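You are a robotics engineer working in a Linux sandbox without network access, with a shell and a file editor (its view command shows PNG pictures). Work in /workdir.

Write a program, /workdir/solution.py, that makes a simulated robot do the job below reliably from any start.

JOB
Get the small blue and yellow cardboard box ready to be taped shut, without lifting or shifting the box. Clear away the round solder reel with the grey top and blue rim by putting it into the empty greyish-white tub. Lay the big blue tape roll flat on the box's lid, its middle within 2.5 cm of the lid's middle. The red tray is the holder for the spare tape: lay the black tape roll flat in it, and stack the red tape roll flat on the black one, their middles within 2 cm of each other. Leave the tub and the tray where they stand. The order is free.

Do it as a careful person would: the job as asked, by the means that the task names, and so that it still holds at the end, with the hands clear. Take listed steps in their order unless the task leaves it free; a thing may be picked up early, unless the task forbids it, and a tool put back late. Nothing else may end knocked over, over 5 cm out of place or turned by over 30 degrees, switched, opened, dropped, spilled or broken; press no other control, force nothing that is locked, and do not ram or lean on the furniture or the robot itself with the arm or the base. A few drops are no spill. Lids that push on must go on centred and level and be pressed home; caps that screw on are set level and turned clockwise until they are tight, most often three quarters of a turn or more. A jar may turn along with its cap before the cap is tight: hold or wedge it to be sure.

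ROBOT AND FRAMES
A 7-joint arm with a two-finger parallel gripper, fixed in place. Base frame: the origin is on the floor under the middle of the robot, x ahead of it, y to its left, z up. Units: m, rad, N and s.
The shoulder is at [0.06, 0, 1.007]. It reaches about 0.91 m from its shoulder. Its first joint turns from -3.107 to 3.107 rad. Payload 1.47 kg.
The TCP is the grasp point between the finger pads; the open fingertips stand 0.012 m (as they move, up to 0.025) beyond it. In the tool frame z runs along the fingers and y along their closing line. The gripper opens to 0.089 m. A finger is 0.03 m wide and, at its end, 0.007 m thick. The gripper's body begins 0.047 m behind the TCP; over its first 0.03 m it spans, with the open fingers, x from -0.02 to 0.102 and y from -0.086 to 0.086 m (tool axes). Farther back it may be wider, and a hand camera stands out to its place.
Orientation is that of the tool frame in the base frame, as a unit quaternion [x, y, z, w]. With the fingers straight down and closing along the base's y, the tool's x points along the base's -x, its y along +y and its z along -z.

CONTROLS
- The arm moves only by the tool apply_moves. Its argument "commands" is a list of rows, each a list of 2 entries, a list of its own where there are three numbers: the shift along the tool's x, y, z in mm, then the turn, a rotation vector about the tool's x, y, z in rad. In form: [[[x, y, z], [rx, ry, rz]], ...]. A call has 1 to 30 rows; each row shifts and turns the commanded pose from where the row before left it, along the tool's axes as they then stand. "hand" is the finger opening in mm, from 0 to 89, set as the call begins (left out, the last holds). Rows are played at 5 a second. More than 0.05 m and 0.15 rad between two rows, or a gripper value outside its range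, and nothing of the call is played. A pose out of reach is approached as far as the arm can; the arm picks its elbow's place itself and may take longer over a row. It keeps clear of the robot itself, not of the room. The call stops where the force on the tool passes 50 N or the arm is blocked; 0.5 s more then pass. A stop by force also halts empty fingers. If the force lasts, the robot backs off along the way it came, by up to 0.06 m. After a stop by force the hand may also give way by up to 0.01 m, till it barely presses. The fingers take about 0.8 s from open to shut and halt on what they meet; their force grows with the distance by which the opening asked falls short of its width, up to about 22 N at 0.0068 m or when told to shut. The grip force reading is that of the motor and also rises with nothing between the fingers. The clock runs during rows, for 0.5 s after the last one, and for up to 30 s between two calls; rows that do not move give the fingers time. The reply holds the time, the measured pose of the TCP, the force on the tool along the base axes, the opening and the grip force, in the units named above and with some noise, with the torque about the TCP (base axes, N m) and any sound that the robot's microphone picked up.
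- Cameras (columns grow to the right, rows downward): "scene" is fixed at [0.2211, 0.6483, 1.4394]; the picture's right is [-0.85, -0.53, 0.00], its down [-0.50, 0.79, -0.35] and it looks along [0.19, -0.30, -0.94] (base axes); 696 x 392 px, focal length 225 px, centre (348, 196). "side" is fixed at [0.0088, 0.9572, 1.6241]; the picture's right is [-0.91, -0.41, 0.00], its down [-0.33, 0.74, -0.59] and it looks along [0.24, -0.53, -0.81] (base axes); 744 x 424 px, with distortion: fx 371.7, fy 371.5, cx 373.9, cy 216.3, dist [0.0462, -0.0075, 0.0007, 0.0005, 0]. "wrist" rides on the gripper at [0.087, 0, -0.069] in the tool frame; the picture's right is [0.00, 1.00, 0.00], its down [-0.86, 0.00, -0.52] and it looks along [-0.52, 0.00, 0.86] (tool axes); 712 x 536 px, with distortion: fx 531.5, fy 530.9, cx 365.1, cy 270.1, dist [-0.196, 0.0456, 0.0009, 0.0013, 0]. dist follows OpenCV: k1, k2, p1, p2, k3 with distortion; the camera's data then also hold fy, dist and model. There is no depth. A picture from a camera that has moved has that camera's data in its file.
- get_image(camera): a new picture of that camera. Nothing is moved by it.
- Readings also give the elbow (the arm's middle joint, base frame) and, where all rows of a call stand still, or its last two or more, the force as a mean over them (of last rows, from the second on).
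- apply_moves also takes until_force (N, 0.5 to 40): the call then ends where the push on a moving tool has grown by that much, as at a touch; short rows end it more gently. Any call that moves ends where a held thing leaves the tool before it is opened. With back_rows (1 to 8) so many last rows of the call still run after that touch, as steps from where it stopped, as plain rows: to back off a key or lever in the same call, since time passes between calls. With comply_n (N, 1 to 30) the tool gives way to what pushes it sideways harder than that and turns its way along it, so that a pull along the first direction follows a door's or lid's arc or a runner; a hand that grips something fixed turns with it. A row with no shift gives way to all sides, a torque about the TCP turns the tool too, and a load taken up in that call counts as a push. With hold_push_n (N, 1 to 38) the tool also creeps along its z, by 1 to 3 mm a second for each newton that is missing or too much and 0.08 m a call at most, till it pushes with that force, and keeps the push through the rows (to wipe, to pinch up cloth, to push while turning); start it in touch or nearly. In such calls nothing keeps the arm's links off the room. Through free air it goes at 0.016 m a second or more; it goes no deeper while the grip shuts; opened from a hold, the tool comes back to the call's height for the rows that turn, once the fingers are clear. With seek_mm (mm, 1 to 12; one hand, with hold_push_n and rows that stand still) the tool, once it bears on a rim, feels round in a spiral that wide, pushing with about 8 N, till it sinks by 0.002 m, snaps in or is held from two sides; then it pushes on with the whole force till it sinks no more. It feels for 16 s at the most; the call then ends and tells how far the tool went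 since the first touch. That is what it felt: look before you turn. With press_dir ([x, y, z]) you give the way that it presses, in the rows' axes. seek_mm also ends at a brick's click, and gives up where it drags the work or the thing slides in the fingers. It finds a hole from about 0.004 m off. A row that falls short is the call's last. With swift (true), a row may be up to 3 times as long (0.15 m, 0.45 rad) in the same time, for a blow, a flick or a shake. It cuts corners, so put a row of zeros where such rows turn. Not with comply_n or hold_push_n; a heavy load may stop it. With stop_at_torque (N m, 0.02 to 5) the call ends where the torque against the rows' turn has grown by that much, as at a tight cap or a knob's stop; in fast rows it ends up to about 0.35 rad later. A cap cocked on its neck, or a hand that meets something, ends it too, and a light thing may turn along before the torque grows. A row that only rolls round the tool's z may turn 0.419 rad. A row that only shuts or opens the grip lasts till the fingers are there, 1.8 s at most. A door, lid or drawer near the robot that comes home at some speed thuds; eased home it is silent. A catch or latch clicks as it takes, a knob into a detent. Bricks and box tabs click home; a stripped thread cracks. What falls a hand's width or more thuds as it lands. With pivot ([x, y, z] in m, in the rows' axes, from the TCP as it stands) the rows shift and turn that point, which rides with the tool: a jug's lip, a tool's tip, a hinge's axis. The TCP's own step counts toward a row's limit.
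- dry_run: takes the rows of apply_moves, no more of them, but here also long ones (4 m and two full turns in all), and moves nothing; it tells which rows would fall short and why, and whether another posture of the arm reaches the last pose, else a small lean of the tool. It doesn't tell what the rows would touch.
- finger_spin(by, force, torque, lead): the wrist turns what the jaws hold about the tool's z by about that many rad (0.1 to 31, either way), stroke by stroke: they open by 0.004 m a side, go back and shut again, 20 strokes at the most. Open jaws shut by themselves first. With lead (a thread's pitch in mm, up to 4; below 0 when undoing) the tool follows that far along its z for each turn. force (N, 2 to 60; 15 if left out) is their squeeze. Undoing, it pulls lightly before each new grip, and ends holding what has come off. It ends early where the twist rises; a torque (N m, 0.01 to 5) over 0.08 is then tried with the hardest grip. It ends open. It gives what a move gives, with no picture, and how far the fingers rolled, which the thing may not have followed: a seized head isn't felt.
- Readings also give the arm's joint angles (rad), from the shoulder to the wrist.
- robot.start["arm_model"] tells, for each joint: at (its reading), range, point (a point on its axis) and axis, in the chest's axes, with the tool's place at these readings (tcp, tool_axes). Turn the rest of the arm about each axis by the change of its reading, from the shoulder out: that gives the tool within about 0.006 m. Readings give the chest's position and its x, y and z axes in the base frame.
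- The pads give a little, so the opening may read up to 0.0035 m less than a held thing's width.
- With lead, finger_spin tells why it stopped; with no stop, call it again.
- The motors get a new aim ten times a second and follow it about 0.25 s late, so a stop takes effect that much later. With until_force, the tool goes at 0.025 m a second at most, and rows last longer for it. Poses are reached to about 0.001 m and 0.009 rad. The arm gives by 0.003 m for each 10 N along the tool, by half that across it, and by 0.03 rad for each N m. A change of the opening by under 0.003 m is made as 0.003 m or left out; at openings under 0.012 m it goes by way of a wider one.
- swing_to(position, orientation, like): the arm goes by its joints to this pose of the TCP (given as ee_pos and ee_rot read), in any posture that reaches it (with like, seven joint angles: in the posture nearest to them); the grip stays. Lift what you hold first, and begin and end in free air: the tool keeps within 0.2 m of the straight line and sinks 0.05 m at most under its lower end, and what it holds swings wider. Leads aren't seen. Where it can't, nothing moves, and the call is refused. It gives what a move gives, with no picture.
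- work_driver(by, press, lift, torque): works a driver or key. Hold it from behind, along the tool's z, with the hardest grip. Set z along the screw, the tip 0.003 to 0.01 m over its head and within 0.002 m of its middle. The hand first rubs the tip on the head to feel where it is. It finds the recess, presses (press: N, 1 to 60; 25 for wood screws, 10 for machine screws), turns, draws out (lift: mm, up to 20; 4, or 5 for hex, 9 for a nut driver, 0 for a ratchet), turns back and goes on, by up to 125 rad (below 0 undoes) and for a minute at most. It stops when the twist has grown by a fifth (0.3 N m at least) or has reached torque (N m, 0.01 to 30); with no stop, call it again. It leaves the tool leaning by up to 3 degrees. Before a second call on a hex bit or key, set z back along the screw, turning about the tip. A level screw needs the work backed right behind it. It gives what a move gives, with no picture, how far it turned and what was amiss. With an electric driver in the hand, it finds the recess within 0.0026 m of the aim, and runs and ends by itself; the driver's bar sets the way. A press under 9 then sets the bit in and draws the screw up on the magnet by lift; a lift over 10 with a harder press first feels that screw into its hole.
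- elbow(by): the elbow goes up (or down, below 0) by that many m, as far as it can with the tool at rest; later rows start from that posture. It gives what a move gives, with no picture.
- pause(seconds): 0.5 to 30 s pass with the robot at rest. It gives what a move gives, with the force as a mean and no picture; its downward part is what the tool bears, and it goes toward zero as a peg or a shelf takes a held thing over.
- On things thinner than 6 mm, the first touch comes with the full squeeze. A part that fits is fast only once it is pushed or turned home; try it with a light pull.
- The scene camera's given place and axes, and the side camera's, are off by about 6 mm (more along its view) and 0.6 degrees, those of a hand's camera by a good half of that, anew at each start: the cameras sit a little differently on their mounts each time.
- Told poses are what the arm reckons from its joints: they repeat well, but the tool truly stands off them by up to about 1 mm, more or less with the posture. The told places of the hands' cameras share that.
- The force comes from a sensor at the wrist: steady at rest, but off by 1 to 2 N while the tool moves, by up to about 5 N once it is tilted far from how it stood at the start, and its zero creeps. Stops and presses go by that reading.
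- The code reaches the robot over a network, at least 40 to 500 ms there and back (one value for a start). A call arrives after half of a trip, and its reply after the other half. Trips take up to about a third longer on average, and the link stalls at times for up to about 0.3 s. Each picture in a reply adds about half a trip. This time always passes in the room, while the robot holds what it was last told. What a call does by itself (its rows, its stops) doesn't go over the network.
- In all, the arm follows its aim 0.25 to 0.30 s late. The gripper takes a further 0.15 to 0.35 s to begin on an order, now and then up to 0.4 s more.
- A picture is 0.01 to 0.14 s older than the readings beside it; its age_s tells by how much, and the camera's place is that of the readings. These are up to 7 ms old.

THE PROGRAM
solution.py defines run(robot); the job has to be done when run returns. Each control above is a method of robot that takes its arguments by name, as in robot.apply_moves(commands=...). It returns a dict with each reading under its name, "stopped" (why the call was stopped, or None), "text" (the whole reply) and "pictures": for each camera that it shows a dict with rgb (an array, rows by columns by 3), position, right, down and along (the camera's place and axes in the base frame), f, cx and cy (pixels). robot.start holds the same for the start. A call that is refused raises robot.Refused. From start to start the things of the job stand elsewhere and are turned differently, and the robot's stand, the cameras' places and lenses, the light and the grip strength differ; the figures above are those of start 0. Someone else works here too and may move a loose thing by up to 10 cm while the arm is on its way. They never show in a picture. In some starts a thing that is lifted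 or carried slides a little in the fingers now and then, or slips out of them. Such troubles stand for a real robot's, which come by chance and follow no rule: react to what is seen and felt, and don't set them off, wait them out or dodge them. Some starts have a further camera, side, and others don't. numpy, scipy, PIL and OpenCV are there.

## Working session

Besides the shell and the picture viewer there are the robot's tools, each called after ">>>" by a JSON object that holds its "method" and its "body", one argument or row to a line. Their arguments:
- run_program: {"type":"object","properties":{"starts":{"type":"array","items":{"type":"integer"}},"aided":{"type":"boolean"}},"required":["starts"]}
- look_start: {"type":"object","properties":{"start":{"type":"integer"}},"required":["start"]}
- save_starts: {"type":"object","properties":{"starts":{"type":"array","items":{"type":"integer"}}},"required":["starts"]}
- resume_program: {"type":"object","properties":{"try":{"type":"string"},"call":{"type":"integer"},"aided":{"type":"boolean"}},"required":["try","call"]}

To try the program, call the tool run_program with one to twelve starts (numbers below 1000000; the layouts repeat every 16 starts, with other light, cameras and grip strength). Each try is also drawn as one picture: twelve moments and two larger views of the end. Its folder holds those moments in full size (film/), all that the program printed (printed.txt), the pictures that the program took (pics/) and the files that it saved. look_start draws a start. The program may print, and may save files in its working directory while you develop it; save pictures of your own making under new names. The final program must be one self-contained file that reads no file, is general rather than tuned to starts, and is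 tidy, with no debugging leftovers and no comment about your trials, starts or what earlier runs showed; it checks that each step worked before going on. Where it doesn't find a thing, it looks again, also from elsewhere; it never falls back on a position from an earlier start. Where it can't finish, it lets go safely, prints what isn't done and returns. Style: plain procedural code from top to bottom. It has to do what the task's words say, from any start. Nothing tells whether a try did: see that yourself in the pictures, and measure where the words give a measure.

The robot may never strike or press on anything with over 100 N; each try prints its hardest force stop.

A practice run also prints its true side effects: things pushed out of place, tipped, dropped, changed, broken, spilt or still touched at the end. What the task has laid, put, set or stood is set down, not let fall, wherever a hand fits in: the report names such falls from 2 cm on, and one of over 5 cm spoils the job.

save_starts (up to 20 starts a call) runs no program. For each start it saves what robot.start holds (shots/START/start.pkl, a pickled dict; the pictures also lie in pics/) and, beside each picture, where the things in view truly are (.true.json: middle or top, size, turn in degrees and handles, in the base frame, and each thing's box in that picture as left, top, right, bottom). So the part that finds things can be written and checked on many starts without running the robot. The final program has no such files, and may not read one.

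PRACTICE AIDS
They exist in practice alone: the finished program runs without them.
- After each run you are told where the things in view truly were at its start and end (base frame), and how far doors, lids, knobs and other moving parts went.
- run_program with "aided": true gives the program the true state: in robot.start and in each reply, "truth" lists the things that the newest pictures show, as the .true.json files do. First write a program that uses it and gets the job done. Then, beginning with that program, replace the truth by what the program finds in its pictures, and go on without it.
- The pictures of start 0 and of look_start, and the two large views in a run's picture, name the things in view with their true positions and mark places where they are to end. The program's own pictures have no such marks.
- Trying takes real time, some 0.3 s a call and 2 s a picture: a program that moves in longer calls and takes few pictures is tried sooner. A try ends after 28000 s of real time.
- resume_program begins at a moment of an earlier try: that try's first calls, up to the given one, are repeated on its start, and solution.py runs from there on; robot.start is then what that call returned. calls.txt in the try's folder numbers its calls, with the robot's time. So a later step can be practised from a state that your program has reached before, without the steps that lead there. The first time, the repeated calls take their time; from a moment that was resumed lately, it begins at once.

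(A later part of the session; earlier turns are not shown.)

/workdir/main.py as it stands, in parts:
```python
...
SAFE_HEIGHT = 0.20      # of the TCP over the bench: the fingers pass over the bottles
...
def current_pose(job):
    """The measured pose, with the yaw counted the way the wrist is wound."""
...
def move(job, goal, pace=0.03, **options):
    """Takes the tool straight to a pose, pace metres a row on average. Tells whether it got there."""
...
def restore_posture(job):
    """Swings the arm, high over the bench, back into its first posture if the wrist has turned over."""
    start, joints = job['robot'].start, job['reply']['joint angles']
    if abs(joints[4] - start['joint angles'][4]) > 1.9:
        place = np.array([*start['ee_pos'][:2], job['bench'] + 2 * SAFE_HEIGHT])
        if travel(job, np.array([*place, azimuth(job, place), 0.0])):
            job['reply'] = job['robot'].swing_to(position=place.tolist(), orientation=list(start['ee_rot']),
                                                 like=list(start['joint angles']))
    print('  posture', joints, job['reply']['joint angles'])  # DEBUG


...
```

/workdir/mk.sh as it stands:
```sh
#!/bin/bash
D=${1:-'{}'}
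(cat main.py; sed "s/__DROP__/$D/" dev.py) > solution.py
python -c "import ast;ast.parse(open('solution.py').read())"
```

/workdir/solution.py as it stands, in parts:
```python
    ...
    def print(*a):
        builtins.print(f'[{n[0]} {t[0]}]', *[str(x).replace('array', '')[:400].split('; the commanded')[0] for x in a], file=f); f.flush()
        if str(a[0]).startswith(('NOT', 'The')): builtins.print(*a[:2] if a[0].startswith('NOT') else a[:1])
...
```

```bash
cd /workdir && sed -n 660,1100p main.py
```

```text
def hold_of(name, seen, tcp, tool):
    """A thing's pose in the tool frame."""
    return {'name': name, 'look': seen['look'], 'place': tool.T @ (seen['place'] - tcp), 'turn': tool.T @ seen['turn']}


def level_lean(hold):
    """The lean at which a held thing lies level."""
    return np.arctan2(hold['turn'][0, 2], -hold['turn'][2, 2])


def release_pose(job, hold, target, yaw, lean):
    """The tool's pose at which a held thing rests on its target. The fingers do not fit into the tub beside
    the reel, so there they stop just over the rim with the reel hanging inside."""
    pose = np.array([0.0, 0.0, 0.0, yaw, lean])
    tool, goal = orientation(pose), job['seen'][target]['place']
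    body = body_points(hold['name'], tool @ hold['place'], tool @ hold['turn'])
    pose[:2] = (goal - body.mean(0))[:2]
    if target == 'tub':
        pose[2] = goal[2] + 0.001 - (hand_points(GRIPS[hold['name']]['width']) @ tool[2]).min()
    else:
        pose[2] = (job['bench'] + TRAY_FLOOR if target == 'tray' else goal[2]) - body[:, 2].min()
    return pose


def can_work_at(job, pose):
    return within_reach(job, pose) and within_reach(job, at_least(pose, job['bench'] + SAFE_HEIGHT))


def plan_release(job, hold, target, yaw_now):
    """The cost, heading and lean of the best pose for setting a held thing down, as level as the reach allows."""
    name, level = hold['name'], level_lean(hold)
    cylinders = obstacles(job, (name, target, 'tray' if target == 'black' else None))
    hand, heading = hand_points(GRIPS[name]['approach']), azimuth(job, job['seen'][target]['place'])
    options = [(np.inf, heading, 0.0)]
    for turn in np.radians(np.arange(-120, 121, 15)):
        for lean in np.arange(np.clip(level, -0.1, 0.65), 0.7, 0.1):
            pose = release_pose(job, hold, target, heading + turn, lean)
            if can_work_at(job, pose):
                cost = 0.4 * abs(turn) + 0.1 * abs(pose[3] - yaw_now) + 15 * min(abs(lean - level), 0.5)
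                options.append((cost + crowding(cylinders, pose, hand), pose[3], lean))
                break
    return min(options)


def plan_grasp(job, name, target):
    """The heading, lean and side for a grip that is in reach and clear of the neighbours at both ends."""
    seen, grip = job['seen'][name], GRIPS[name]
    cylinders = obstacles(job, (name, 'box' if name == 'reel' and lies_on(job, name, 'box') else None))
    heading = azimuth(job, seen['place'])
    pads = [(x, y, tip_length(grip['width'])) for x in np.linspace(-0.015, 0.015, 5)
            for y in np.outer((-0.5, 0.5), np.linspace(grip['width'] + 0.004, grip['approach'], 3)).flat]
    hand = np.vstack([hand_points(grip['approach']), pads])
    options = []
    for side in (-1, 1) if grip['aside'] else (0,):
        for lean in np.arange(0.0, 0.66, 0.05):
            for turn in np.radians(np.arange(-140, 141, 10)):
                pose = grasp_pose(job, name, heading + turn, lean, side)
                if can_work_at(job, pose):
                    cost = 0.4 * abs(turn) + (3 + 2 * abs(turn)) * lean + crowding(cylinders, pose, hand)
                    cost += 30 * abs(orientation(pose)[:, 1] @ seen['turn'][:, 2])
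                    cost += sum(3 * np.cos(pose[3] - yaw) ** 2 for spot, yaw in job['failed grips']
                                if np.linalg.norm(spot - pose[:2]) < 0.02 + 2 * grip['aside'])
                    options.append((cost, pose[3], lean, side))
    best, releases = (np.inf, None), {}
    for cost, yaw, lean, side in sorted(options):
        if cost >= best[0]:
            break
        pose = grasp_pose(job, name, yaw, lean, side)
        hold = hold_of(name, seen, pose[:3], orientation(pose))
        key = round(level_lean(hold) / 0.05), side
        if key not in releases:
            releases[key] = plan_release(job, hold, target, yaw)[0]
        if cost + releases[key] < best[0]:
            best = (cost + releases[key], (yaw, lean, side))
    return best[1]


def lies_on(job, upper, lower):
    if upper not in job['seen'] or lower not in job['seen']:
        return False
    apart = job['seen'][upper]['place'] - job['seen'][lower]['place']
    return np.linalg.norm(apart[:2]) < THINGS[lower]['radius'] + 0.01 and apart[2] > 0.01


def plan_carry(job, hold, start, goal):
    """Waypoints for a low way from above one pose to above another that keeps hand and load off everything."""
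    cylinders = obstacles(job, (hold['name'],))
    body = body_points(hold['name'], hold['place'], hold['turn'])
    points = np.vstack([hand_points(GRIPS[hold['name']]['width']), body])
    hang = -min((body @ orientation(pose)[2]).min() for pose in (start, goal))
    way = (goal - start)[:2]
    across = np.array([-way[1], way[0], 0, 0, 0]) / max(np.linalg.norm(way), 1e-6)
    best = (np.inf, [at_least(pose, job['bench'] + SAFE_HEIGHT) for pose in (start, goal)])
    for height in np.arange(CARRY_HEIGHT, 0.19, 0.015):
        first, last = (at_least(pose, job['bench'] + hang + height) for pose in (start, goal))
        middle = (first + last) / 2
        for between in [[]] + [[np.r_[(middle + bow * across)[:3], turned[3:]]]
                               for bow in (0, 0.03, -0.03) for turned in (middle, first, last)]:
            route = [first] + between + [last]
            poses = np.vstack([np.linspace(a, b, 15) for a, b in zip(route, route[1:])])
            if height < best[0] and all(within_reach(job, pose) for pose in poses[1:]):
                cost = height + 20 * max(0.013 - min(clearance(cylinders, pose, points) for pose in poses), 0)
                if cost < best[0]:
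                    best = (cost, route)
    return best[1]


# ------------------------------------------------------------------ picking up and setting down

def holding(job, name):
    return abs(job['reply']['opening'] - GRIPS[name]['width']) < 0.006


def see_hold(job, view, hold):
    """Updates how a thing sits in the fingers, and hides it from further searches in that picture."""
    name, look = hold['name'], hold['look']
    place, turn = view['tcp'] + view['tool'] @ hold['place'], view['tool'] @ hold['turn']
    found = refine(view, look, place, turn, 0.01, 0.05)
    if found is None or found['match'] < 0.8:
        slid = [refine(view, look, place + view['tool'] @ (x, 0, z),
                       Rotation.from_rotvec(tilt * view['tool'][:, 1]).as_matrix() @ turn, 0.01, 0.1)
                for x in (-0.008, 0, 0.008) for z in (0, 0.007) for tilt in (-0.4, -0.2, 0, 0.2, 0.4)]
        found = max([found] + slid, key=lambda seen: seen['match'] if seen else 0)
    if found:
        hold.update(hold_of(name, found, view['tcp'], view['tool']))
        place, turn = found['place'], found['turn']
    print(f'  hold {name}:', hold['place'].round(4), hold['turn'][:, 2].round(2), found and (round(found['match'], 2), round(found['shown'], 2)), job['reply']['opening'])  # DEBUG
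    hide(view, body_points(name, place, turn, 0.002))


def as_expected(seen, expected, tolerance):
    return (np.linalg.norm(middle_of(seen) - middle_of(expected)) < tolerance
            and abs(seen['turn'][:, 2] @ expected['turn'][:, 2]) > 0.98)


def pick_up(job, name, target):
    """Grips a thing and returns how it sits in the fingers, or None with the hand open and raised."""
    grip = GRIPS[name]
    for _ in range(4):
        plan, expected = plan_grasp(job, name, target), job['seen'][name]
        if plan is None:
            return None
        print(f'  plan {name}:', np.round(plan, 2), 'clear', round(clearance(obstacles(job, (name,)), grasp_pose(job, name, *plan), hand_points(grip['approach'])), 3))  # DEBUG
        depth = grip['bite'] + THINGS[name]['radius'] * tilt_of(expected)
        set_hand(job, WIDE_OPEN)
        if not travel(job, grasp_pose(job, name, *plan) + (depth + 0.05) * RISE):
            return None
        set_hand(job, grip['approach'])
        if not sight(job, take_view(job), name):
            return None
        if as_expected(job['seen'][name], expected, 0.008):
            break
    else:
        return None
    pose, expected = grasp_pose(job, name, *plan), job['seen'][name]
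    move(job, pose + (depth + 0.03) * RISE)
    arrived = move(job, pose, pace=0.004, until_force=4)
    view = take_view(job)
    sight(job, view, name)
    still_there = as_expected(job['seen'][name], expected, 0.005)
    if arrived and still_there:
        set_hand(job, 0.0)
        if holding(job, name):
            hold = hold_of(name, job['seen'][name], view['tcp'], view['tool'])
            hold['place'][1] = plan[2] * grip['aside']
            hold['origin'] = pose
            return hold
        set_hand(job, grip['approach'])
    print('  grip failed', arrived, still_there and 1, job['reply']['opening'], job['reply']['stopped'])  # DEBUG
    if still_there:
        job['failed grips'].append((pose[:2], pose[3]))
    move(job, at_least(current_pose(job), job['bench'] + SAFE_HEIGHT))
    return None


def carry(job, hold, goal):
    """Carries the load to above a pose. Tells whether it is still in the fingers there."""
    for pose in plan_carry(job, hold, current_pose(job), goal):
        print('  carry', pose.round(3))  # DEBUG
        if not (move(job, pose, pace=0.02) or holding(job, hold['name']) and move(job, pose, pace=0.02)):
            return False
    return holding(job, hold['name'])


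def note_let_go(job, hold, highest):
    """Notes where to look for a thing that has left the hand."""
    here = current_pose(job)
    place = np.minimum(here[:3] + orientation(here) @ hold['place'], [np.inf, np.inf, highest])
    job['seen'][hold['name']] = {'look': hold['name'], 'place': place, 'turn': np.eye(3)}
    job['hold'] = None


def lower_and_let_go(job, hold, pose, overshoot):
    """Lowers the load until it touches, opens the fingers a little and draws the hand up."""
    name = hold['name']
    if move(job, pose + 0.006 * RISE, pace=0.004, until_force=4):
        move(job, pose - overshoot * RISE, pace=0.001, until_force=3)
    print('  lowered', ((current_pose(job) - pose)[:3] * 1000).round(1), job['reply']['contact_force'], job['reply']['opening'], job['reply']['stopped'])  # DEBUG
    if not holding(job, name):
        return
    here = current_pose(job)
    if here[2] > pose[2] + 0.008 and overshoot == 0:
        return
    set_hand(job, GRIPS[name]['width'] + (0.016 if GRIPS[name]['aside'] else 0.009))
    note_let_go(job, hold, np.inf)
    job['fallen'].discard(name)
    move(job, here + 0.04 * RISE, pace=0.008)


def bring(job, hold, target):
    """Carries a held thing to its target, looks at both from just above, and sets it down."""
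    height = 0.04
    for attempt in range(4):
        cost, yaw, lean = plan_release(job, hold, target, current_pose(job)[3])
        expected, level = job['seen'][target], level_lean(hold)
        back = (0.015 + 0.055 * lean) * np.array([np.cos(yaw), np.sin(yaw), 0, 0, 0])
        if cost == np.inf or not carry(job, hold, release_pose(job, hold, target, yaw, lean) - back + height * RISE):
            return
        view = take_view(job)
        see_hold(job, view, hold)
        if not sight(job, view, target):
            height += 0.04
        elif as_expected(job['seen'][target], expected, 0.015) and (abs(level_lean(hold) - level) < 0.06 or attempt):
            pose = release_pose(job, hold, target, yaw, lean)
            move(job, at_least(pose, current_pose(job)[2]), pace=0.01)
            if holding(job, hold['name']) and is_ready(job, target):
                lower_and_let_go(job, hold, pose, 0.0 if target == 'tub' else 0.008)
            return


def free_hand(job):
    """Ends with an empty hand: what is still held goes back where it came from, what fell is looked for below."""
    hold = job['hold']
    if hold and holding(job, hold['name']) and carry(job, hold, hold['origin'] + 0.02 * RISE):
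        lower_and_let_go(job, hold, hold['origin'], 0.008)
    if job['hold']:
        print(f"The {NAMES[hold['name']]} slipped out of the fingers.")
        print('  at', current_pose(job).round(3), job['reply']['opening'])  # DEBUG
        note_let_go(job, hold, job['bench'] + THINGS[hold['name']]['height'])
        job['fallen'].add(hold['name'])
    move(job, at_least(current_pose(job), job['bench'] + SAFE_HEIGHT))
    set_hand(job, WIDE_OPEN)
    restore_posture(job)


# ------------------------------------------------------------------ the job

def lies_right(job, name, target):
    """Whether the last sightings show a thing where it belongs."""
    seen, goal = job['seen'][name], job['seen'][target]
    off = (middle_of(seen) - goal['place']) @ goal['turn']
    if target == 'tub':
        return np.linalg.norm(off[:2]) < 0.025 and off[2] < -0.015
    rest = job['bench'] + TRAY_FLOOR if target == 'tray' else goal['place'][2]
    flat = tilt_of(seen) < 0.1 and abs(seen['place'][2] - THINGS[name]['height'] - rest) < 0.007
    if target == 'tray':
        return flat and np.abs(off[:2]).max() < 0.028
    return flat and np.linalg.norm(off[:2]) < {'black': 0.012, 'box': 0.015}[target]


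def is_done(job, name, target):
    return 'view' in job['seen'].get(name, {}) and target in job['seen'] and lies_right(job, name, target)


def is_ready(job, target):
    """Whether a target can take its thing: the black tape has to be in the tray, and the lid has to be clear."""
    if target == 'black':
        return is_done(job, 'black', 'tray')
    return target != 'box' or not lies_on(job, 'reel', 'box')


def do_step(job, name, target):
    """Moves one thing to its target until a look shows it there. Tells whether it had to be handled."""
    handled = False
    if name == 'black' and is_done(job, 'red', name):
        return handled
    for tries_left in range(5, -1, -1):
        if not is_ready(job, target) or (target not in job['seen'] and not locate(job, target)):
            break
        if handled or 'view' not in job['seen'].get(name, {}) or lies_right(job, name, target):
            if not locate(job, name):
                break
        if name in job['fallen']:
            update_neighbours(job, name)
        to_set_anew = name in job['fallen'] and target in ('black', 'box')
        if (is_done(job, name, target) and not to_set_anew) or not tries_left:
            break
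        job['hold'], handled = pick_up(job, name, target), True
        if job['hold']:
            bring(job, job['hold'], target)
        free_hand(job)
    return handled


def do_job(job):
    """Goes through the steps until a whole round finds nothing left to handle."""
    survey(job, [name for name in THINGS if not name.endswith(' reel')])
    print('mount', job['mount error'].round(4), 'bench', round(job['bench'], 4), {k: v['place'].round(3).tolist() for k, v in job['seen'].items()})  # DEBUG
    settle_bench_height(job)
    for _ in range(3):
        if not any([do_step(job, name, target) for name, target in STEPS]):
            break


def begin(robot):
    model = robot.start['arm_model']
    joints = np.array(model['point']) + robot.start['chest position']
    fingers = np.array(model['tool_axes'])[:, 2]
    hand = np.array(model['tcp']) + robot.start['chest position'] - joints[5]
    return {'robot': robot, 'reply': robot.start, 'shoulder': joints[1],
            'arm length': np.linalg.norm(joints[3] - joints[1]) + np.linalg.norm(joints[5] - joints[3]),
            'hand length': hand @ fingers, 'wrist offset': np.linalg.norm(np.cross(hand, fingers)),
            'bench': robot.start['ee_pos'][2] - SAFE_HEIGHT,
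            'seen': {}, 'hold': None, 'fallen': set(), 'failed grips': []}


def run(robot):
    job = begin(robot)
    for work in (do_job, free_hand):
        try:
            work(job)
        except robot.Refused as refusal:
            print('The robot refused a call:', refusal)
    for name, target in STEPS:
        print('Done:' if is_done(job, name, target) else 'NOT done:', NAMES[name], PLACES[target])
```

```bash
cd /workdir && tail -25 solution.py; ls; ls runs* 2>/dev/null | tail -20
```

```text
                        p, R = q, R @ Rotation.from_rotvec(tu).as_matrix()
                r = raw(k, **a)
                if r.get('stopped') and 'as much as was asked' not in r['stopped'] or 'sound' in r['text'] or 'heard' in r['text'] or 'short' in r['text']:
                    builtins.print(f'[{n[0]} {t[0]}] !!', str(r.get('stopped'))[:60], r.get('contact_force'), r.get('opening'), [l[:100] for l in r['text'].split('\n') if 'sound' in l or 'heard' in l or 'short' in l], file=f)
                return r
            return call
    def print(*a):
        builtins.print(f'[{n[0]} {t[0]}]', *[str(x).replace('array', '')[:400].split('; the commanded')[0] for x in a], file=f); f.flush()
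        if str(a[0]).startswith(('NOT', 'The')): builtins.print(*a[:2] if a[0].startswith('NOT') else a[:1])
    np.set_printoptions(suppress=True, legacy='1.25')
    try: _run(P())
    except Exception: builtins.print(traceback.format_exc(), file=f); f.flush(); raise
S0 = {'arm_model': {'at': [0.64996, -0.14539, -0.05027, 1.81689, -0.00733, 1.46974, -2.54068], 'range': [[-3.05433, 3.05433], [-2.02458, 2.05949], [-3.05433, 3.05433], [-0.05236, 3.15905], [-3.05433, 3.05433], [-1.65806, 3.10669], [-3.05433, 3.05433]], 'point': [[0.06, 0.0, 0.0], [0.06, 0.0, 0.0], [0.0262, -0.0257, 0.2899], [0.0691, 0.0036, 0.2975], [0.3569, 0.2002, 0.3401], [0.3569, 0.2002, 0.3401], [0.4196, 0.2432, 0.2431]], 'axis': [[0.0, 0.0, 1.0], [-0.6051, 0.7961, 0.0], [-0.1153, -0.0877, 0.9895], [-0.5648, 0.8252, 0.0073], [0.8206, 0.5626, -0.1008], [-0.5654, 0.8248, 0.0], [0.0001, 0.0001, -1.0]], 'slides': [False, False, False, False, False, False, False], 'tcp': [0.4196, 0.2432, 0.0933], 'tool_axes': [[-1.0, 0.0, -0.0001], [0.0, 1.0, 0.0001], [0.0001, 0.0001, -1.0]]}, 'chest position': [0.0001, 0.0, 1.0067], 'ee_pos': [0.4196, 0.2432, 1.1005], 'ee_rot': [0.0, 1.0, 0.0, 0.0], 'joint angles': [0.649, -0.145, -0.051, 1.817, -0.007, 1.47, -2.541]}

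def run(robot):
    import builtins
    class P:
        start = dict(robot.start, **S0); Refused = robot.Refused
        def __getattr__(s, k): return getattr(robot, k)
    job = _begin(P()); job['reply'] = robot.start; job['bench'] = 0.72
    print(job['reply']['joint angles'], current_pose(job).round(2))
    restore_posture(job)
    print(current_pose(job).round(2))
    print(travel(job, np.array([0.1, 0.8, 0.92, 1.5, 0.4])), job['reply']['joint angles'])

data.py
dev.py
dv.sh
explib.py
logm.py
main.py
mk.sh
mm.py
mont.py
off.py
pics
runs
shots
show.py
solution.py
start0
tmp
vis.py
007_start39
007_start40
008_start41
008_start42
008_start43
008_start44
008_start45
008_start46
008_start47
008_start48
009_start49
009_start50
009_start51
009_start52
010_start49
010_start50
010_start51
010_start52
011_start52
012_start52
```

```bash
cd /workdir && tail -14 solution.py > tmp/posture_hack.py && python - <<'E'
s=open('main.py').read()
old=s[s.index("        place = np.array([*start['ee_pos'][:2], job['bench'] + 2 * SAFE_HEIGHT])"):s.index("    print('  posture'")]
new='''        high = np.array([*start['ee_pos'][:2], job['bench'] + 2 * SAFE_HEIGHT, *current_pose(job)[3:]])
        move(job, high)
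        if current_pose(job)[2] > high[2] - 0.05:
            job['reply'] = job['robot'].swing_to(position=high[:3].tolist(), orientation=list(start['ee_rot']),
                                                 like=list(start['joint angles']))
'''
s=s.replace(old,new)
open('main.py','w').write(s)
E
./mk.sh && cat tmp/posture_hack.py >> solution.py && head -c 200 tmp/posture_hack.py
```

```text
    except Exception: builtins.print(traceback.format_exc(), file=f); f.flush(); raise
S0 = {'arm_model': {'at': [0.64996, -0.14539, -0.05027, 1.81689, -0.00733, 1.46974, -2.54068], 'range': [[-3.0543
```

>>> {"method": "resume_program", "body": {
  "try": "009_start52",
  "call": 122,
  "aided": true
}}

```text
start 52: the program ran to its end; ended at 209 s after 4 calls; force stops 0; side effects: reject tray was pushed out of place; picture: runs/013_start52/film.png
truly, at the start (base frame, m): solder reel middle [0.354, 0.566, 0.762], turned 135.0 degrees; white parts tub middle [0.071, 0.808, 0.75], turned 61.0 degrees; blue tape roll middle [0.088, 0.652, 0.735], turned -33.0 degrees; flux paste box middle [0.354, 0.566, 0.735], turned 135.0 degrees; insulating tape middle [0.614, 0.461, 0.729], turned 128.0 degrees; red parts tray top [0.397, 0.385, 0.724], turned -148.0 degrees; insulating tape middle [0.558, 0.226, 0.729], turned 88.0 degrees; lid middle [0.566, 0.544, 0.863], turned -45.0 degrees; red parts tray middle [0.397, 0.385, 0.729], turned -148.0 degrees; lid middle [0.516, 0.594, 0.863], turned -45.0 degrees; distilled water bottle middle [0.566, 0.544, 0.794], turned -45.0 degrees; alcohol bottle middle [0.516, 0.594, 0.794], turned -45.0 degrees
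truly, at the end (base frame, m): solder reel middle [0.308, 0.598, 0.749], turned 86.0 degrees; white parts tub middle [0.071, 0.808, 0.75], turned 61.0 degrees; blue tape roll middle [0.088, 0.652, 0.735], turned -33.0 degrees; flux paste box middle [0.355, 0.564, 0.735], turned 136.0 degrees; insulating tape middle [0.39, 0.383, 0.733], turned 50.0 degrees; red parts tray top [0.383, 0.407, 0.724], turned 138.0 degrees; insulating tape middle [0.391, 0.382, 0.752], turned 27.0 degrees; yellow power board middle [0.329, 0.856, 0.736], turned 143.0 degrees; board scrubbing brush middle [0.316, 0.747, 0.728], turned 135.0 degrees; scorched short fuse middle [0.351, 0.786, 0.725], turned 143.0 degrees; open tin of tip tinner middle [0.095, 1.071, 0.726], turned 135.0 degrees; cellulose tip sponge middle [0.187, 1.099, 0.731]; dusting brush middle [0.384, 0.958, 0.746], turned -93.0 degrees; steel sponge dish middle [0.187, 1.1, 0.728], turned 135.0 degrees; soldering iron middle [0.083, 1.15, 0.765], turned -135.0 degrees; iron stand middle [0.078, 1.146, 0.752], turned 135.0 degrees
[0.771, 0.916, 0.923, 1.087, 2.243, -1.03, -2.651] [0.31 0.58 0.92 1.15 0.44]
  posture [0.771, 0.916, 0.923, 1.087, 2.243, -1.03, -2.651] [0.668, -0.133, -0.066, 1.747, -0.009, 1.529, -2.543]
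[0.42 0.24 1.12 3.15 0.  ]
True [1.475, 1.091, 0.14, 0.644, -0.154, 1.012, 0.065]
```

```bash
cd /workdir && ./mk.sh && cp main.py tmp/main_v3.py && cat dv.sh
```

```text
#!/bin/bash
# dv.sh run from to
grep -v "  carry\|mount" runs/$1/dbg.txt | sed -n "${2:-1},${3:-60}p" | sed 's/\[0., 0., 1.\]/up/; s/  */ /g; s/[()]//g; s/stopped in row [0-9]*: the force on the tool changed by as much as was asked/TOUCH/' | cut -c1-130
```

>>> {"method": "run_program", "body": {
  "starts": [53,54,55,56,57,58,59,60]
}}

```text
start 53: the program ran to its end; ended at 183 s after 109 calls; force stops 0; side effects: none; picture: runs/014_start53/film.png
truly, at the start (base frame, m): solder reel middle [0.354, 0.495, 0.762], turned 135.0 degrees; white parts tub middle [0.152, 0.773, 0.75], turned -47.0 degrees; blue tape roll middle [0.17, 0.518, 0.735], turned 106.0 degrees; flux paste box middle [0.354, 0.495, 0.735], turned 135.0 degrees; insulating tape middle [0.646, 0.383, 0.729], turned 82.0 degrees; red parts tray top [0.448, 0.338, 0.724], turned 78.0 degrees; insulating tape middle [0.514, 0.179, 0.729], turned 67.0 degrees; red parts tray middle [0.448, 0.338, 0.729], turned 78.0 degrees
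truly, at the end (base frame, m): solder reel middle [0.152, 0.773, 0.736], turned 161.0 degrees; white parts tub middle [0.151, 0.773, 0.75], turned -47.0 degrees; blue tape roll middle [0.353, 0.495, 0.765], turned 89.0 degrees; flux paste box middle [0.354, 0.495, 0.735], turned 135.0 degrees; insulating tape middle [0.448, 0.338, 0.733], turned 51.0 degrees; red parts tray top [0.448, 0.338, 0.724], turned 78.0 degrees; insulating tape middle [0.448, 0.338, 0.752], turned 86.0 degrees; lid middle [0.516, 0.523, 0.863], turned -45.0 degrees; lid middle [0.566, 0.474, 0.863], turned -45.0 degrees; alcohol bottle middle [0.516, 0.523, 0.794], turned -45.0 degrees; glass dish middle [0.458, 0.578, 0.737], turned 135.0 degrees; distilled water bottle middle [0.566, 0.474, 0.794], turned -45.0 degrees; board scrubbing brush middle [0.316, 0.677, 0.728], turned 135.0 degrees; red parts tray middle [0.448, 0.338, 0.729], turned 78.0 degrees; scorched short fuse middle [0.351, 0.715, 0.725], turned 143.0 degrees; smoky plastic pot middle [0.562, 0.68, 0.745], turned 135.0 degrees
truly, parts that move: wire clip jaw turns from 0 (shut) to 26 (open) degrees: -0 at the start, -0 to -0 on the way, -0 at the end

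start 54: the program ran to its end; ended at 165 s after 114 calls; force stops 0; side effects: none; picture: runs/014_start54/film.png
truly, at the start (base frame, m): solder reel middle [0.389, 0.46, 0.762], turned 135.0 degrees; white parts tub middle [0.126, 0.617, 0.75], turned 101.0 degrees; blue tape roll middle [0.284, 0.569, 0.735], turned 84.0 degrees; flux paste box middle [0.389, 0.46, 0.735], turned 135.0 degrees; insulating tape middle [0.687, 0.37, 0.729], turned -178.0 degrees; red parts tray top [0.602, 0.265, 0.724], turned 152.0 degrees; insulating tape middle [0.522, 0.144, 0.729], turned 137.0 degrees; lid middle [0.552, 0.488, 0.863], turned -45.0 degrees; lid middle [0.601, 0.438, 0.863], turned -45.0 degrees; alcohol bottle middle [0.552, 0.488, 0.794], turned -45.0 degrees; board scrubbing brush middle [0.351, 0.641, 0.728], turned 135.0 degrees; glass dish middle [0.493, 0.542, 0.737], turned 135.0 degrees; distilled water bottle middle [0.601, 0.438, 0.794], turned -45.0 degrees; scorched short fuse middle [0.387, 0.68, 0.725], turned 143.0 degrees
truly, at the end (base frame, m): solder reel middle [0.125, 0.617, 0.736], turned 162.0 degrees; white parts tub middle [0.126, 0.617, 0.75], turned 101.0 degrees; blue tape roll middle [0.39, 0.46, 0.765], turned 73.0 degrees; flux paste box middle [0.389, 0.46, 0.735], turned 135.0 degrees; insulating tape middle [0.602, 0.265, 0.733], turned -171.0 degrees; red parts tray top [0.602, 0.265, 0.724], turned 152.0 degrees; insulating tape middle [0.603, 0.266, 0.752], turned 145.0 degrees; lid middle [0.552, 0.488, 0.863], turned -45.0 degrees; lid middle [0.601, 0.438, 0.863], turned -45.0 degrees; alcohol bottle middle [0.552, 0.488, 0.794], turned -45.0 degrees; glass dish middle [0.493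, 0.542, 0.737], turned 135.0 degrees; distilled water bottle middle [0.601, 0.438, 0.794], turned -45.0 degrees; board scrubbing brush middle [0.351, 0.641, 0.728], turned 135.0 degrees; scorched short fuse middle [0.387, 0.68, 0.725], turned 143.0 degrees; smoky plastic pot middle [0.598, 0.644, 0.745], turned 135.0 degrees; transistor packet middle [0.643, 0.559, 0.728], turned 135.0 degrees

start 55: the program ran to its end; ended at 171 s after 107 calls; force stops 0; side effects: none; picture: runs/014_start55/film.png
truly, at the start (base frame, m): solder reel middle [0.318, 0.46, 0.762], turned 135.0 degrees; white parts tub middle [0.078, 0.611, 0.75], turned 127.0 degrees; blue tape roll middle [0.153, 0.508, 0.735], turned 158.0 degrees; flux paste box middle [0.318, 0.46, 0.735], turned 135.0 degrees; insulating tape middle [0.561, 0.345, 0.729], turned 80.0 degrees; red parts tray top [0.362, 0.256, 0.724], turned 64.0 degrees; insulating tape middle [0.458, 0.153, 0.729], turned 5.0 degrees; board scrubbing brush middle [0.281, 0.641, 0.728], turned 135.0 degrees
truly, at the end (base frame, m): solder reel middle [0.078, 0.611, 0.736], turned 164.0 degrees; white parts tub middle [0.078, 0.611, 0.75], turned 127.0 degrees; blue tape roll middle [0.318, 0.459, 0.765], turned 140.0 degrees; flux paste box middle [0.318, 0.46, 0.735], turned 135.0 degrees; insulating tape middle [0.362, 0.255, 0.733], turned 66.0 degrees; red parts tray top [0.362, 0.256, 0.724], turned 64.0 degrees; insulating tape middle [0.362, 0.256, 0.752], turned 34.0 degrees; lid middle [0.481, 0.488, 0.863], turned -45.0 degrees; lid middle [0.53, 0.438, 0.863], turned -45.0 degrees; alcohol bottle middle [0.481, 0.488, 0.794], turned -45.0 degrees; glass dish middle [0.422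, 0.542, 0.737], turned 135.0 degrees; distilled water bottle middle [0.53, 0.438, 0.794], turned -45.0 degrees; board scrubbing brush middle [0.281, 0.641, 0.728], turned 135.0 degrees; red parts tray middle [0.362, 0.256, 0.729], turned 64.0 degrees; scorched short fuse middle [0.316, 0.68, 0.725], turned 143.0 degrees; smoky plastic pot middle [0.527, 0.644, 0.745], turned 135.0 degrees

start 56: the program ran to its end; ended at 211 s after 123 calls; force stops 0; side effects: none; picture: runs/014_start56/film.png
truly, at the start (base frame, m): solder reel middle [0.354, 0.424, 0.762], turned 135.0 degrees; white parts tub middle [0.141, 0.636, 0.75], turned -135.0 degrees; blue tape roll middle [0.197, 0.513, 0.735], turned 129.0 degrees; flux paste box middle [0.354, 0.424, 0.735], turned 135.0 degrees; insulating tape middle [0.477, 0.375, 0.729], turned 20.0 degrees; red parts tray top [0.371, 0.243, 0.724], turned -112.0 degrees; insulating tape middle [0.489, 0.134, 0.729], turned 56.0 degrees; red parts tray middle [0.371, 0.243, 0.729], turned -112.0 degrees; lid middle [0.566, 0.403, 0.863], turned -45.0 degrees; lid middle [0.516, 0.453, 0.863], turned -45.0 degrees
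truly, at the end (base frame, m): solder reel middle [0.138, 0.638, 0.736], turned 160.0 degrees; white parts tub middle [0.142, 0.636, 0.75], turned -136.0 degrees; blue tape roll middle [0.353, 0.423, 0.765], turned 103.0 degrees; flux paste box middle [0.353, 0.424, 0.735], turned 135.0 degrees; insulating tape middle [0.371, 0.242, 0.733], turned -5.0 degrees; red parts tray top [0.371, 0.243, 0.724], turned -112.0 degrees; insulating tape middle [0.371, 0.241, 0.752], turned 78.0 degrees; lid middle [0.516, 0.453, 0.863], turned -45.0 degrees; lid middle [0.566, 0.403, 0.863], turned -45.0 degrees; alcohol bottle middle [0.516, 0.453, 0.794], turned -45.0 degrees; glass dish middle [0.458, 0.507, 0.737], turned 135.0 degrees; distilled water bottle middle [0.566, 0.403, 0.794], turned -45.0 degrees; board scrubbing brush middle [0.316, 0.606, 0.728], turned 135.0 degrees; red parts tray middle [0.371, 0.243, 0.729], turned -112.0 degrees; scorched short fuse middle [0.351, 0.644, 0.725], turned 143.0 degrees; smoky plastic pot middle [0.562, 0.609, 0.745], turned 135.0 degrees
truly, parts that move: wire clip jaw turns from 0 (shut) to 26 (open) degrees: -0 at the start, -0 to -0 on the way, -0 at the end

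start 57: the program ran to its end; ended at 203 s after 113 calls; force stops 0; side effects: none; picture: runs/014_start57/film.png
truly, at the start (base frame, m): solder reel middle [0.389, 0.53, 0.762], turned 135.0 degrees; white parts tub middle [0.078, 0.689, 0.75], turned 146.0 degrees; blue tape roll middle [0.25, 0.545, 0.735], turned 123.0 degrees; flux paste box middle [0.389, 0.53, 0.735], turned 135.0 degrees; insulating tape middle [0.642, 0.146, 0.729], turned 162.0 degrees; red parts tray top [0.498, 0.412, 0.724], turned 57.0 degrees; insulating tape middle [0.421, 0.317, 0.729], turned -112.0 degrees
truly, at the end (base frame, m): solder reel middle [0.078, 0.688, 0.736], turned 168.0 degrees; white parts tub middle [0.078, 0.689, 0.75], turned 146.0 degrees; blue tape roll middle [0.388, 0.531, 0.765], turned 110.0 degrees; flux paste box middle [0.389, 0.531, 0.735], turned 135.0 degrees; insulating tape middle [0.498, 0.412, 0.733], turned 157.0 degrees; red parts tray top [0.498, 0.412, 0.724], turned 57.0 degrees; insulating tape middle [0.497, 0.412, 0.752], turned -140.0 degrees; lid middle [0.552, 0.559, 0.863], turned -45.0 degrees; lid middle [0.601, 0.509, 0.863], turned -45.0 degrees; alcohol bottle middle [0.552, 0.559, 0.794], turned -45.0 degrees; glass dish middle [0.493, 0.613, 0.737], turned 135.0 degrees; distilled water bottle middle [0.601, 0.509, 0.794], turned -45.0 degrees; red parts tray middle [0.498, 0.412, 0.729], turned 57.0 degrees; board scrubbing brush middle [0.351, 0.712, 0.728], turned 135.0 degrees; yellow power board middle [0.365, 0.82, 0.736], turned 143.0 degrees; dusting brush middle [0.419, 0.923, 0.746], turned -93.0 degrees

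start 58: the program ran to its end; ended at 185 s after 123 calls; force stops 0; side effects: none; picture: runs/014_start58/film.png
truly, at the start (base frame, m): solder reel middle [0.354, 0.495, 0.762], turned 135.0 degrees; white parts tub middle [0.052, 0.625, 0.75], turned -24.0 degrees; blue tape roll middle [0.176, 0.521, 0.735], turned 150.0 degrees; flux paste box middle [0.354, 0.495, 0.735], turned 135.0 degrees; insulating tape middle [0.655, 0.244, 0.729], turned -145.0 degrees; red parts tray top [0.445, 0.38, 0.724], turned 131.0 degrees; insulating tape middle [0.674, 0.373, 0.729], turned 14.0 degrees
truly, at the end (base frame, m): solder reel middle [0.053, 0.625, 0.736], turned 168.0 degrees; white parts tub middle [0.052, 0.625, 0.75], turned -24.0 degrees; blue tape roll middle [0.353, 0.495, 0.765], turned 132.0 degrees; flux paste box middle [0.353, 0.495, 0.735], turned 135.0 degrees; insulating tape middle [0.445, 0.38, 0.733], turned -173.0 degrees; red parts tray top [0.445, 0.38, 0.724], turned 131.0 degrees; insulating tape middle [0.444, 0.381, 0.752], turned 43.0 degrees; lid middle [0.516, 0.523, 0.863], turned -45.0 degrees; lid middle [0.566, 0.474, 0.863], turned -45.0 degrees; alcohol bottle middle [0.516, 0.523, 0.794], turned -45.0 degrees; glass dish middle [0.458, 0.578, 0.737], turned 135.0 degrees; distilled water bottle middle [0.566, 0.474, 0.794], turned -45.0 degrees; red parts tray middle [0.445, 0.38, 0.729], turned 131.0 degrees; board scrubbing brush middle [0.316, 0.677, 0.728], turned 135.0 degrees; scorched short fuse middle [0.351, 0.715, 0.725], turned 143.0 degrees; smoky plastic pot middle [0.562, 0.68, 0.745], turned 135.0 degrees
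truly, parts that move: wire clip jaw turns from 0 (shut) to 26 (open) degrees: -0 at the start, -0 to -0 on the way, -0 at the end

start 59: the program ran to its end; ended at 240 s after 124 calls; force stops 0; side effects: none; picture: runs/014_start59/film.png
truly, at the start (base frame, m): solder reel middle [0.283, 0.495, 0.762], turned 135.0 degrees; white parts tub middle [0.052, 0.779, 0.75], turned 117.0 degrees; blue tape roll middle [0.067, 0.586, 0.735], turned -1.0 degrees; flux paste box middle [0.283, 0.495, 0.735], turned 135.0 degrees; insulating tape middle [0.605, 0.441, 0.729], turned 58.0 degrees; red parts tray top [0.238, 0.365, 0.724], turned 129.0 degrees; insulating tape middle [0.43, 0.383, 0.729], turned 15.0 degrees; red parts tray middle [0.238, 0.365, 0.729], turned 129.0 degrees; lid middle [0.445, 0.523, 0.863], turned -45.0 degrees; lid middle [0.495, 0.474, 0.863], turned -45.0 degrees; alcohol bottle middle [0.445, 0.523, 0.794], turned -45.0 degrees; distilled water bottle middle [0.495, 0.474, 0.794], turned -45.0 degrees; glass dish middle [0.387, 0.578, 0.737], turned 135.0 degrees; board scrubbing brush middle [0.245, 0.677, 0.728], turned 135.0 degrees
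truly, at the end (base frame, m): solder reel middle [0.058, 0.776, 0.736], turned 163.0 degrees; white parts tub middle [0.052, 0.78, 0.75], turned 115.0 degrees; blue tape roll middle [0.282, 0.494, 0.765], turned -24.0 degrees; flux paste box middle [0.283, 0.495, 0.735], turned 135.0 degrees; insulating tape middle [0.237, 0.366, 0.733], turned 109.0 degrees; red parts tray top [0.238, 0.365, 0.724], turned 129.0 degrees; insulating tape middle [0.236, 0.365, 0.752], turned 41.0 degrees; lid middle [0.445, 0.523, 0.863], turned -45.0 degrees; lid middle [0.495, 0.474, 0.863], turned -45.0 degrees; alcohol bottle middle [0.445, 0.523, 0.794], turned -45.0 degrees; glass dish middle [0.387, 0.578, 0.737], turned 135.0 degrees; red parts tray middle [0.238, 0.365, 0.729], turned 129.0 degrees; distilled water bottle middle [0.495, 0.474, 0.794], turned -45.0 degrees; board scrubbing brush middle [0.245, 0.677, 0.728], turned 135.0 degrees; scorched short fuse middle [0.281, 0.715, 0.725], turned 143.0 degrees; smoky plastic pot middle [0.491, 0.68, 0.745], turned 135.0 degrees
truly, parts that move: wire clip jaw turns from 0 (shut) to 26 (open) degrees: -0 at the start, -0 to -0 on the way, -0 at the end

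start 60: the program ran to its end; ended at 184 s after 114 calls; force stops 0; side effects: none; picture: runs/014_start60/film.png
truly, at the start (base frame, m): solder reel middle [0.354, 0.495, 0.762], turned 135.0 degrees; white parts tub middle [0.076, 0.726, 0.75], turned -12.0 degrees; blue tape roll middle [0.211, 0.45, 0.735], turned 47.0 degrees; flux paste box middle [0.354, 0.495, 0.735], turned 135.0 degrees; insulating tape middle [0.677, 0.13, 0.729], turned 46.0 degrees; red parts tray top [0.39, 0.302, 0.724], turned 43.0 degrees; insulating tape middle [0.575, 0.193, 0.729], turned -8.0 degrees; red parts tray middle [0.39, 0.302, 0.729], turned 43.0 degrees; lid middle [0.566, 0.474, 0.863], turned -45.0 degrees
truly, at the end (base frame, m): solder reel middle [0.074, 0.727, 0.736], turned 167.0 degrees; white parts tub middle [0.076, 0.726, 0.75], turned -12.0 degrees; blue tape roll middle [0.353, 0.495, 0.765], turned 34.0 degrees; flux paste box middle [0.353, 0.495, 0.735], turned 135.0 degrees; insulating tape middle [0.391, 0.302, 0.733], turned 77.0 degrees; red parts tray top [0.39, 0.302, 0.724], turned 43.0 degrees; insulating tape middle [0.391, 0.302, 0.752], turned 26.0 degrees; lid middle [0.516, 0.523, 0.863], turned -45.0 degrees; lid middle [0.566, 0.474, 0.863], turned -45.0 degrees; alcohol bottle middle [0.516, 0.523, 0.794], turned -45.0 degrees; glass dish middle [0.458, 0.578, 0.737], turned 135.0 degrees; distilled water bottle middle [0.566, 0.474, 0.794], turned -45.0 degrees; board scrubbing brush middle [0.316, 0.677, 0.728], turned 135.0 degrees; red parts tray middle [0.39, 0.302, 0.729], turned 43.0 degrees; smoky plastic pot middle [0.562, 0.68, 0.745], turned 135.0 degrees; pink knob middle [0.553, 0.688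, 0.732], turned 135.0 degrees
truly, parts that move: temperature dial turns from -120 (shut) to 120 (open) degrees: -120 at the start, -120 to -120 on the way, -120 at the end
```

```bash
cd /workdir && for s in 53 54 55 56 57 58 59 60; do echo "== $s"; grep -h "slipped\|failed\|!!\|NOT\|Trace" runs/014_start$s/dbg.txt | cut -c1-190; done; ./dv.sh 014_start59 1 80
```

```text
== 53
== 54
== 55
== 56
[31 64.9] !! None [0.1, 0.1, 0.5] 0.0704 ["out of reach, approached as far as the arm can: row 5 (row 5: the arm would meet the robot's body; s"]
[88 159.4]   grip failed True 1 0.0452 None
== 57
== 58
[21 43.9]   grip failed True 1 0.0803 None
== 59
[45 105.6]   grip failed True 1 0.0791 None
== 60
[11 32.0] sight tray: 'tray', [0.2368, 0.3643, 0.7365], up, 1.0, 1.0
[11 32.0] plan black: [0.34 0.05 0. ] clear 0.021
[16 41.0] sight black: 'blac', [0.603 , 0.441 , 0.7385], up, 1.0, 1.0
[19 47.6] sight black: 'blac', [0.6025, 0.4408, 0.7381], up, 1.0, 1.0
[25 62.1] hold black: [ 0.0008 -0.0002 0.0064] [ 0.05 0. -1. ] 0.97, 1.0 0.0609
[25 62.1] sight tray: 'tray', [0.236 , 0.3646, 0.7362], up, 1.0, 0.82
[29 76.1] lowered [-0.1 0.5 1. ] [-0.1, 0.0, 0.1] 0.0598 TOUCH
[33 83.0] posture [0.887, -0.195, 0.229, 2.402, 0.056, 0.887, -0.044] [0.887, -0.195, 0.229, 2.402, 0.056, 0.887, -0.044]
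[35 84.7] sight black: 'blac', [0.2361, 0.3655, 0.7423], up, 1.0, 1.0
[35 84.7] plan red: [0.28 0. 0. ] clear 0.023
[40 93.3] sight red: 'red', [0.4277, 0.3831, 0.7381], up, 0.94, 1.0
[43 98.4] sight red: None
[45 105.6] grip failed True 1 0.0791 None
[48 110.4] posture [0.693, 0.248, 0.126, 1.874, -0.042, 1.018, 0.559] [0.693, 0.248, 0.126, 1.874, -0.042, 1.018, 0.559]
[50 112.9] sight red: 'red', [0.4623, 0.3017, 0.738 ], up, 0.99, 1.0
[50 112.9] plan red: [0.64 0. 0. ] clear 0.074
[55 120.2] sight red: 'red', [0.4604, 0.3014, 0.7383], up, 0.98, 1.0
[58 125.3] sight red: 'red', [0.4604, 0.3012, 0.738 ], up, 0.96, 1.0
[63 134.0] hold red: [ 0.0003 -0.0002 0.0062] [-0.01 0. -1. ] 0.98, 0.88 0.0616
[63 134.0] sight black: 'blac', [0.2354, 0.3652, 0.7425], up, 1.0, 0.62
[66 141.6] lowered [-0.3 -0.6 -0.2] [-0.1, -0.2, 0.6] 0.0616 TOUCH
[70 148.5] posture [0.74, -0.166, 0.374, 2.353, 0.07, 0.951, -0.052] [0.74, -0.166, 0.374, 2.353, 0.07, 0.951, -0.052]
[72 150.2] sight red: 'red', [0.2353, 0.3649, 0.7609], up, 0.91, 1.0
[72 150.2] plan reel: [1.15 0.35 0. ] clear 0.02
[77 157.4] sight reel: 'reel', [0.2813, 0.4944, 0.7731], up, 0.98, 1.0
[80 162.0] sight reel: 'reel', [0.281 , 0.4943, 0.773 ], up, 0.95, 1.0
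[85 171.5] hold reel: [ 0.0025 -0.0002 0.0147] [ 0.34 0. -0.94] 0.89, 0.83 0.0567
[85 171.5] sight tub: 'tub', [0.0504, 0.7783, 0.7793], up, 0.96, 0.7
[88 178.9] lowered [-0.4 0.5 0.9] [-0.5, -0.5, -0.9] 0.0567 None
[92 186.0] posture [1.395, 0.958, 0.393, 0.904, -0.377, 0.986, 0.145] [1.395, 0.958, 0.393, 0.904, -0.377, 0.986, 0.145]
[94 187.3] sight reel: 'reel', [0.0564, 0.7755, 0.7465], up, 0.8, 1.0
[94 187.3] plan blue: [ 1.56 0. -1. ] clear 0.057
[99 196.1] sight blue: 'blue', [0.0655, 0.5849, 0.7498], up, 0.99, 0.9
[102 201.5] sight blue: 'blue', [0.066 , 0.5851, 0.7499], up, 0.92, 0.6
[107 209.9] hold blue: [-0.0005 -0.0349 0.0033] [ 0. 0.01 -1. ] 0.92, 0.53 0.0241
[107 209.9] sight box: 'box', [0.2805, 0.4938, 0.7483], up, 0.97, 0.46
[110 217.2] lowered [0.3 0.6 0.7] [0.0, 0.1, -0.1] 0.0241 TOUCH
[114 224.1] posture [0.777, 0.304, 0.346, 1.819, -0.117, 1.038, 0.014] [0.777, 0.304, 0.346, 1.819, -0.117, 1.038, 0.014]
[116 225.8] sight blue: 'blue', [0.2814, 0.4943, 0.7795], up, 0.94, 1.0
[118 228.4] sight red: 'red', [0.2354, 0.3651, 0.7609], up, 0.9, 1.0
[120 232.9] sight reel: 'reel', [0.0559, 0.7752, 0.747 ], up, 0.8, 1.0
[122 237.0] sight blue: 'blue', [0.2811, 0.4941, 0.7795], up, 0.92, 1.0
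[124 239.9] posture [0.641, 0.079, 0.517, 2.087, -0.059, 0.679, 0.038] [0.641, 0.079, 0.517, 2.087, -0.059, 0.679, 0.038]
[124 239.9] Done: black tape into the tray
[124 239.9] Done: red tape onto the black tape
[124 239.9] Done: solder reel into the tub
[124 239.9] Done: blue roll onto the box
```

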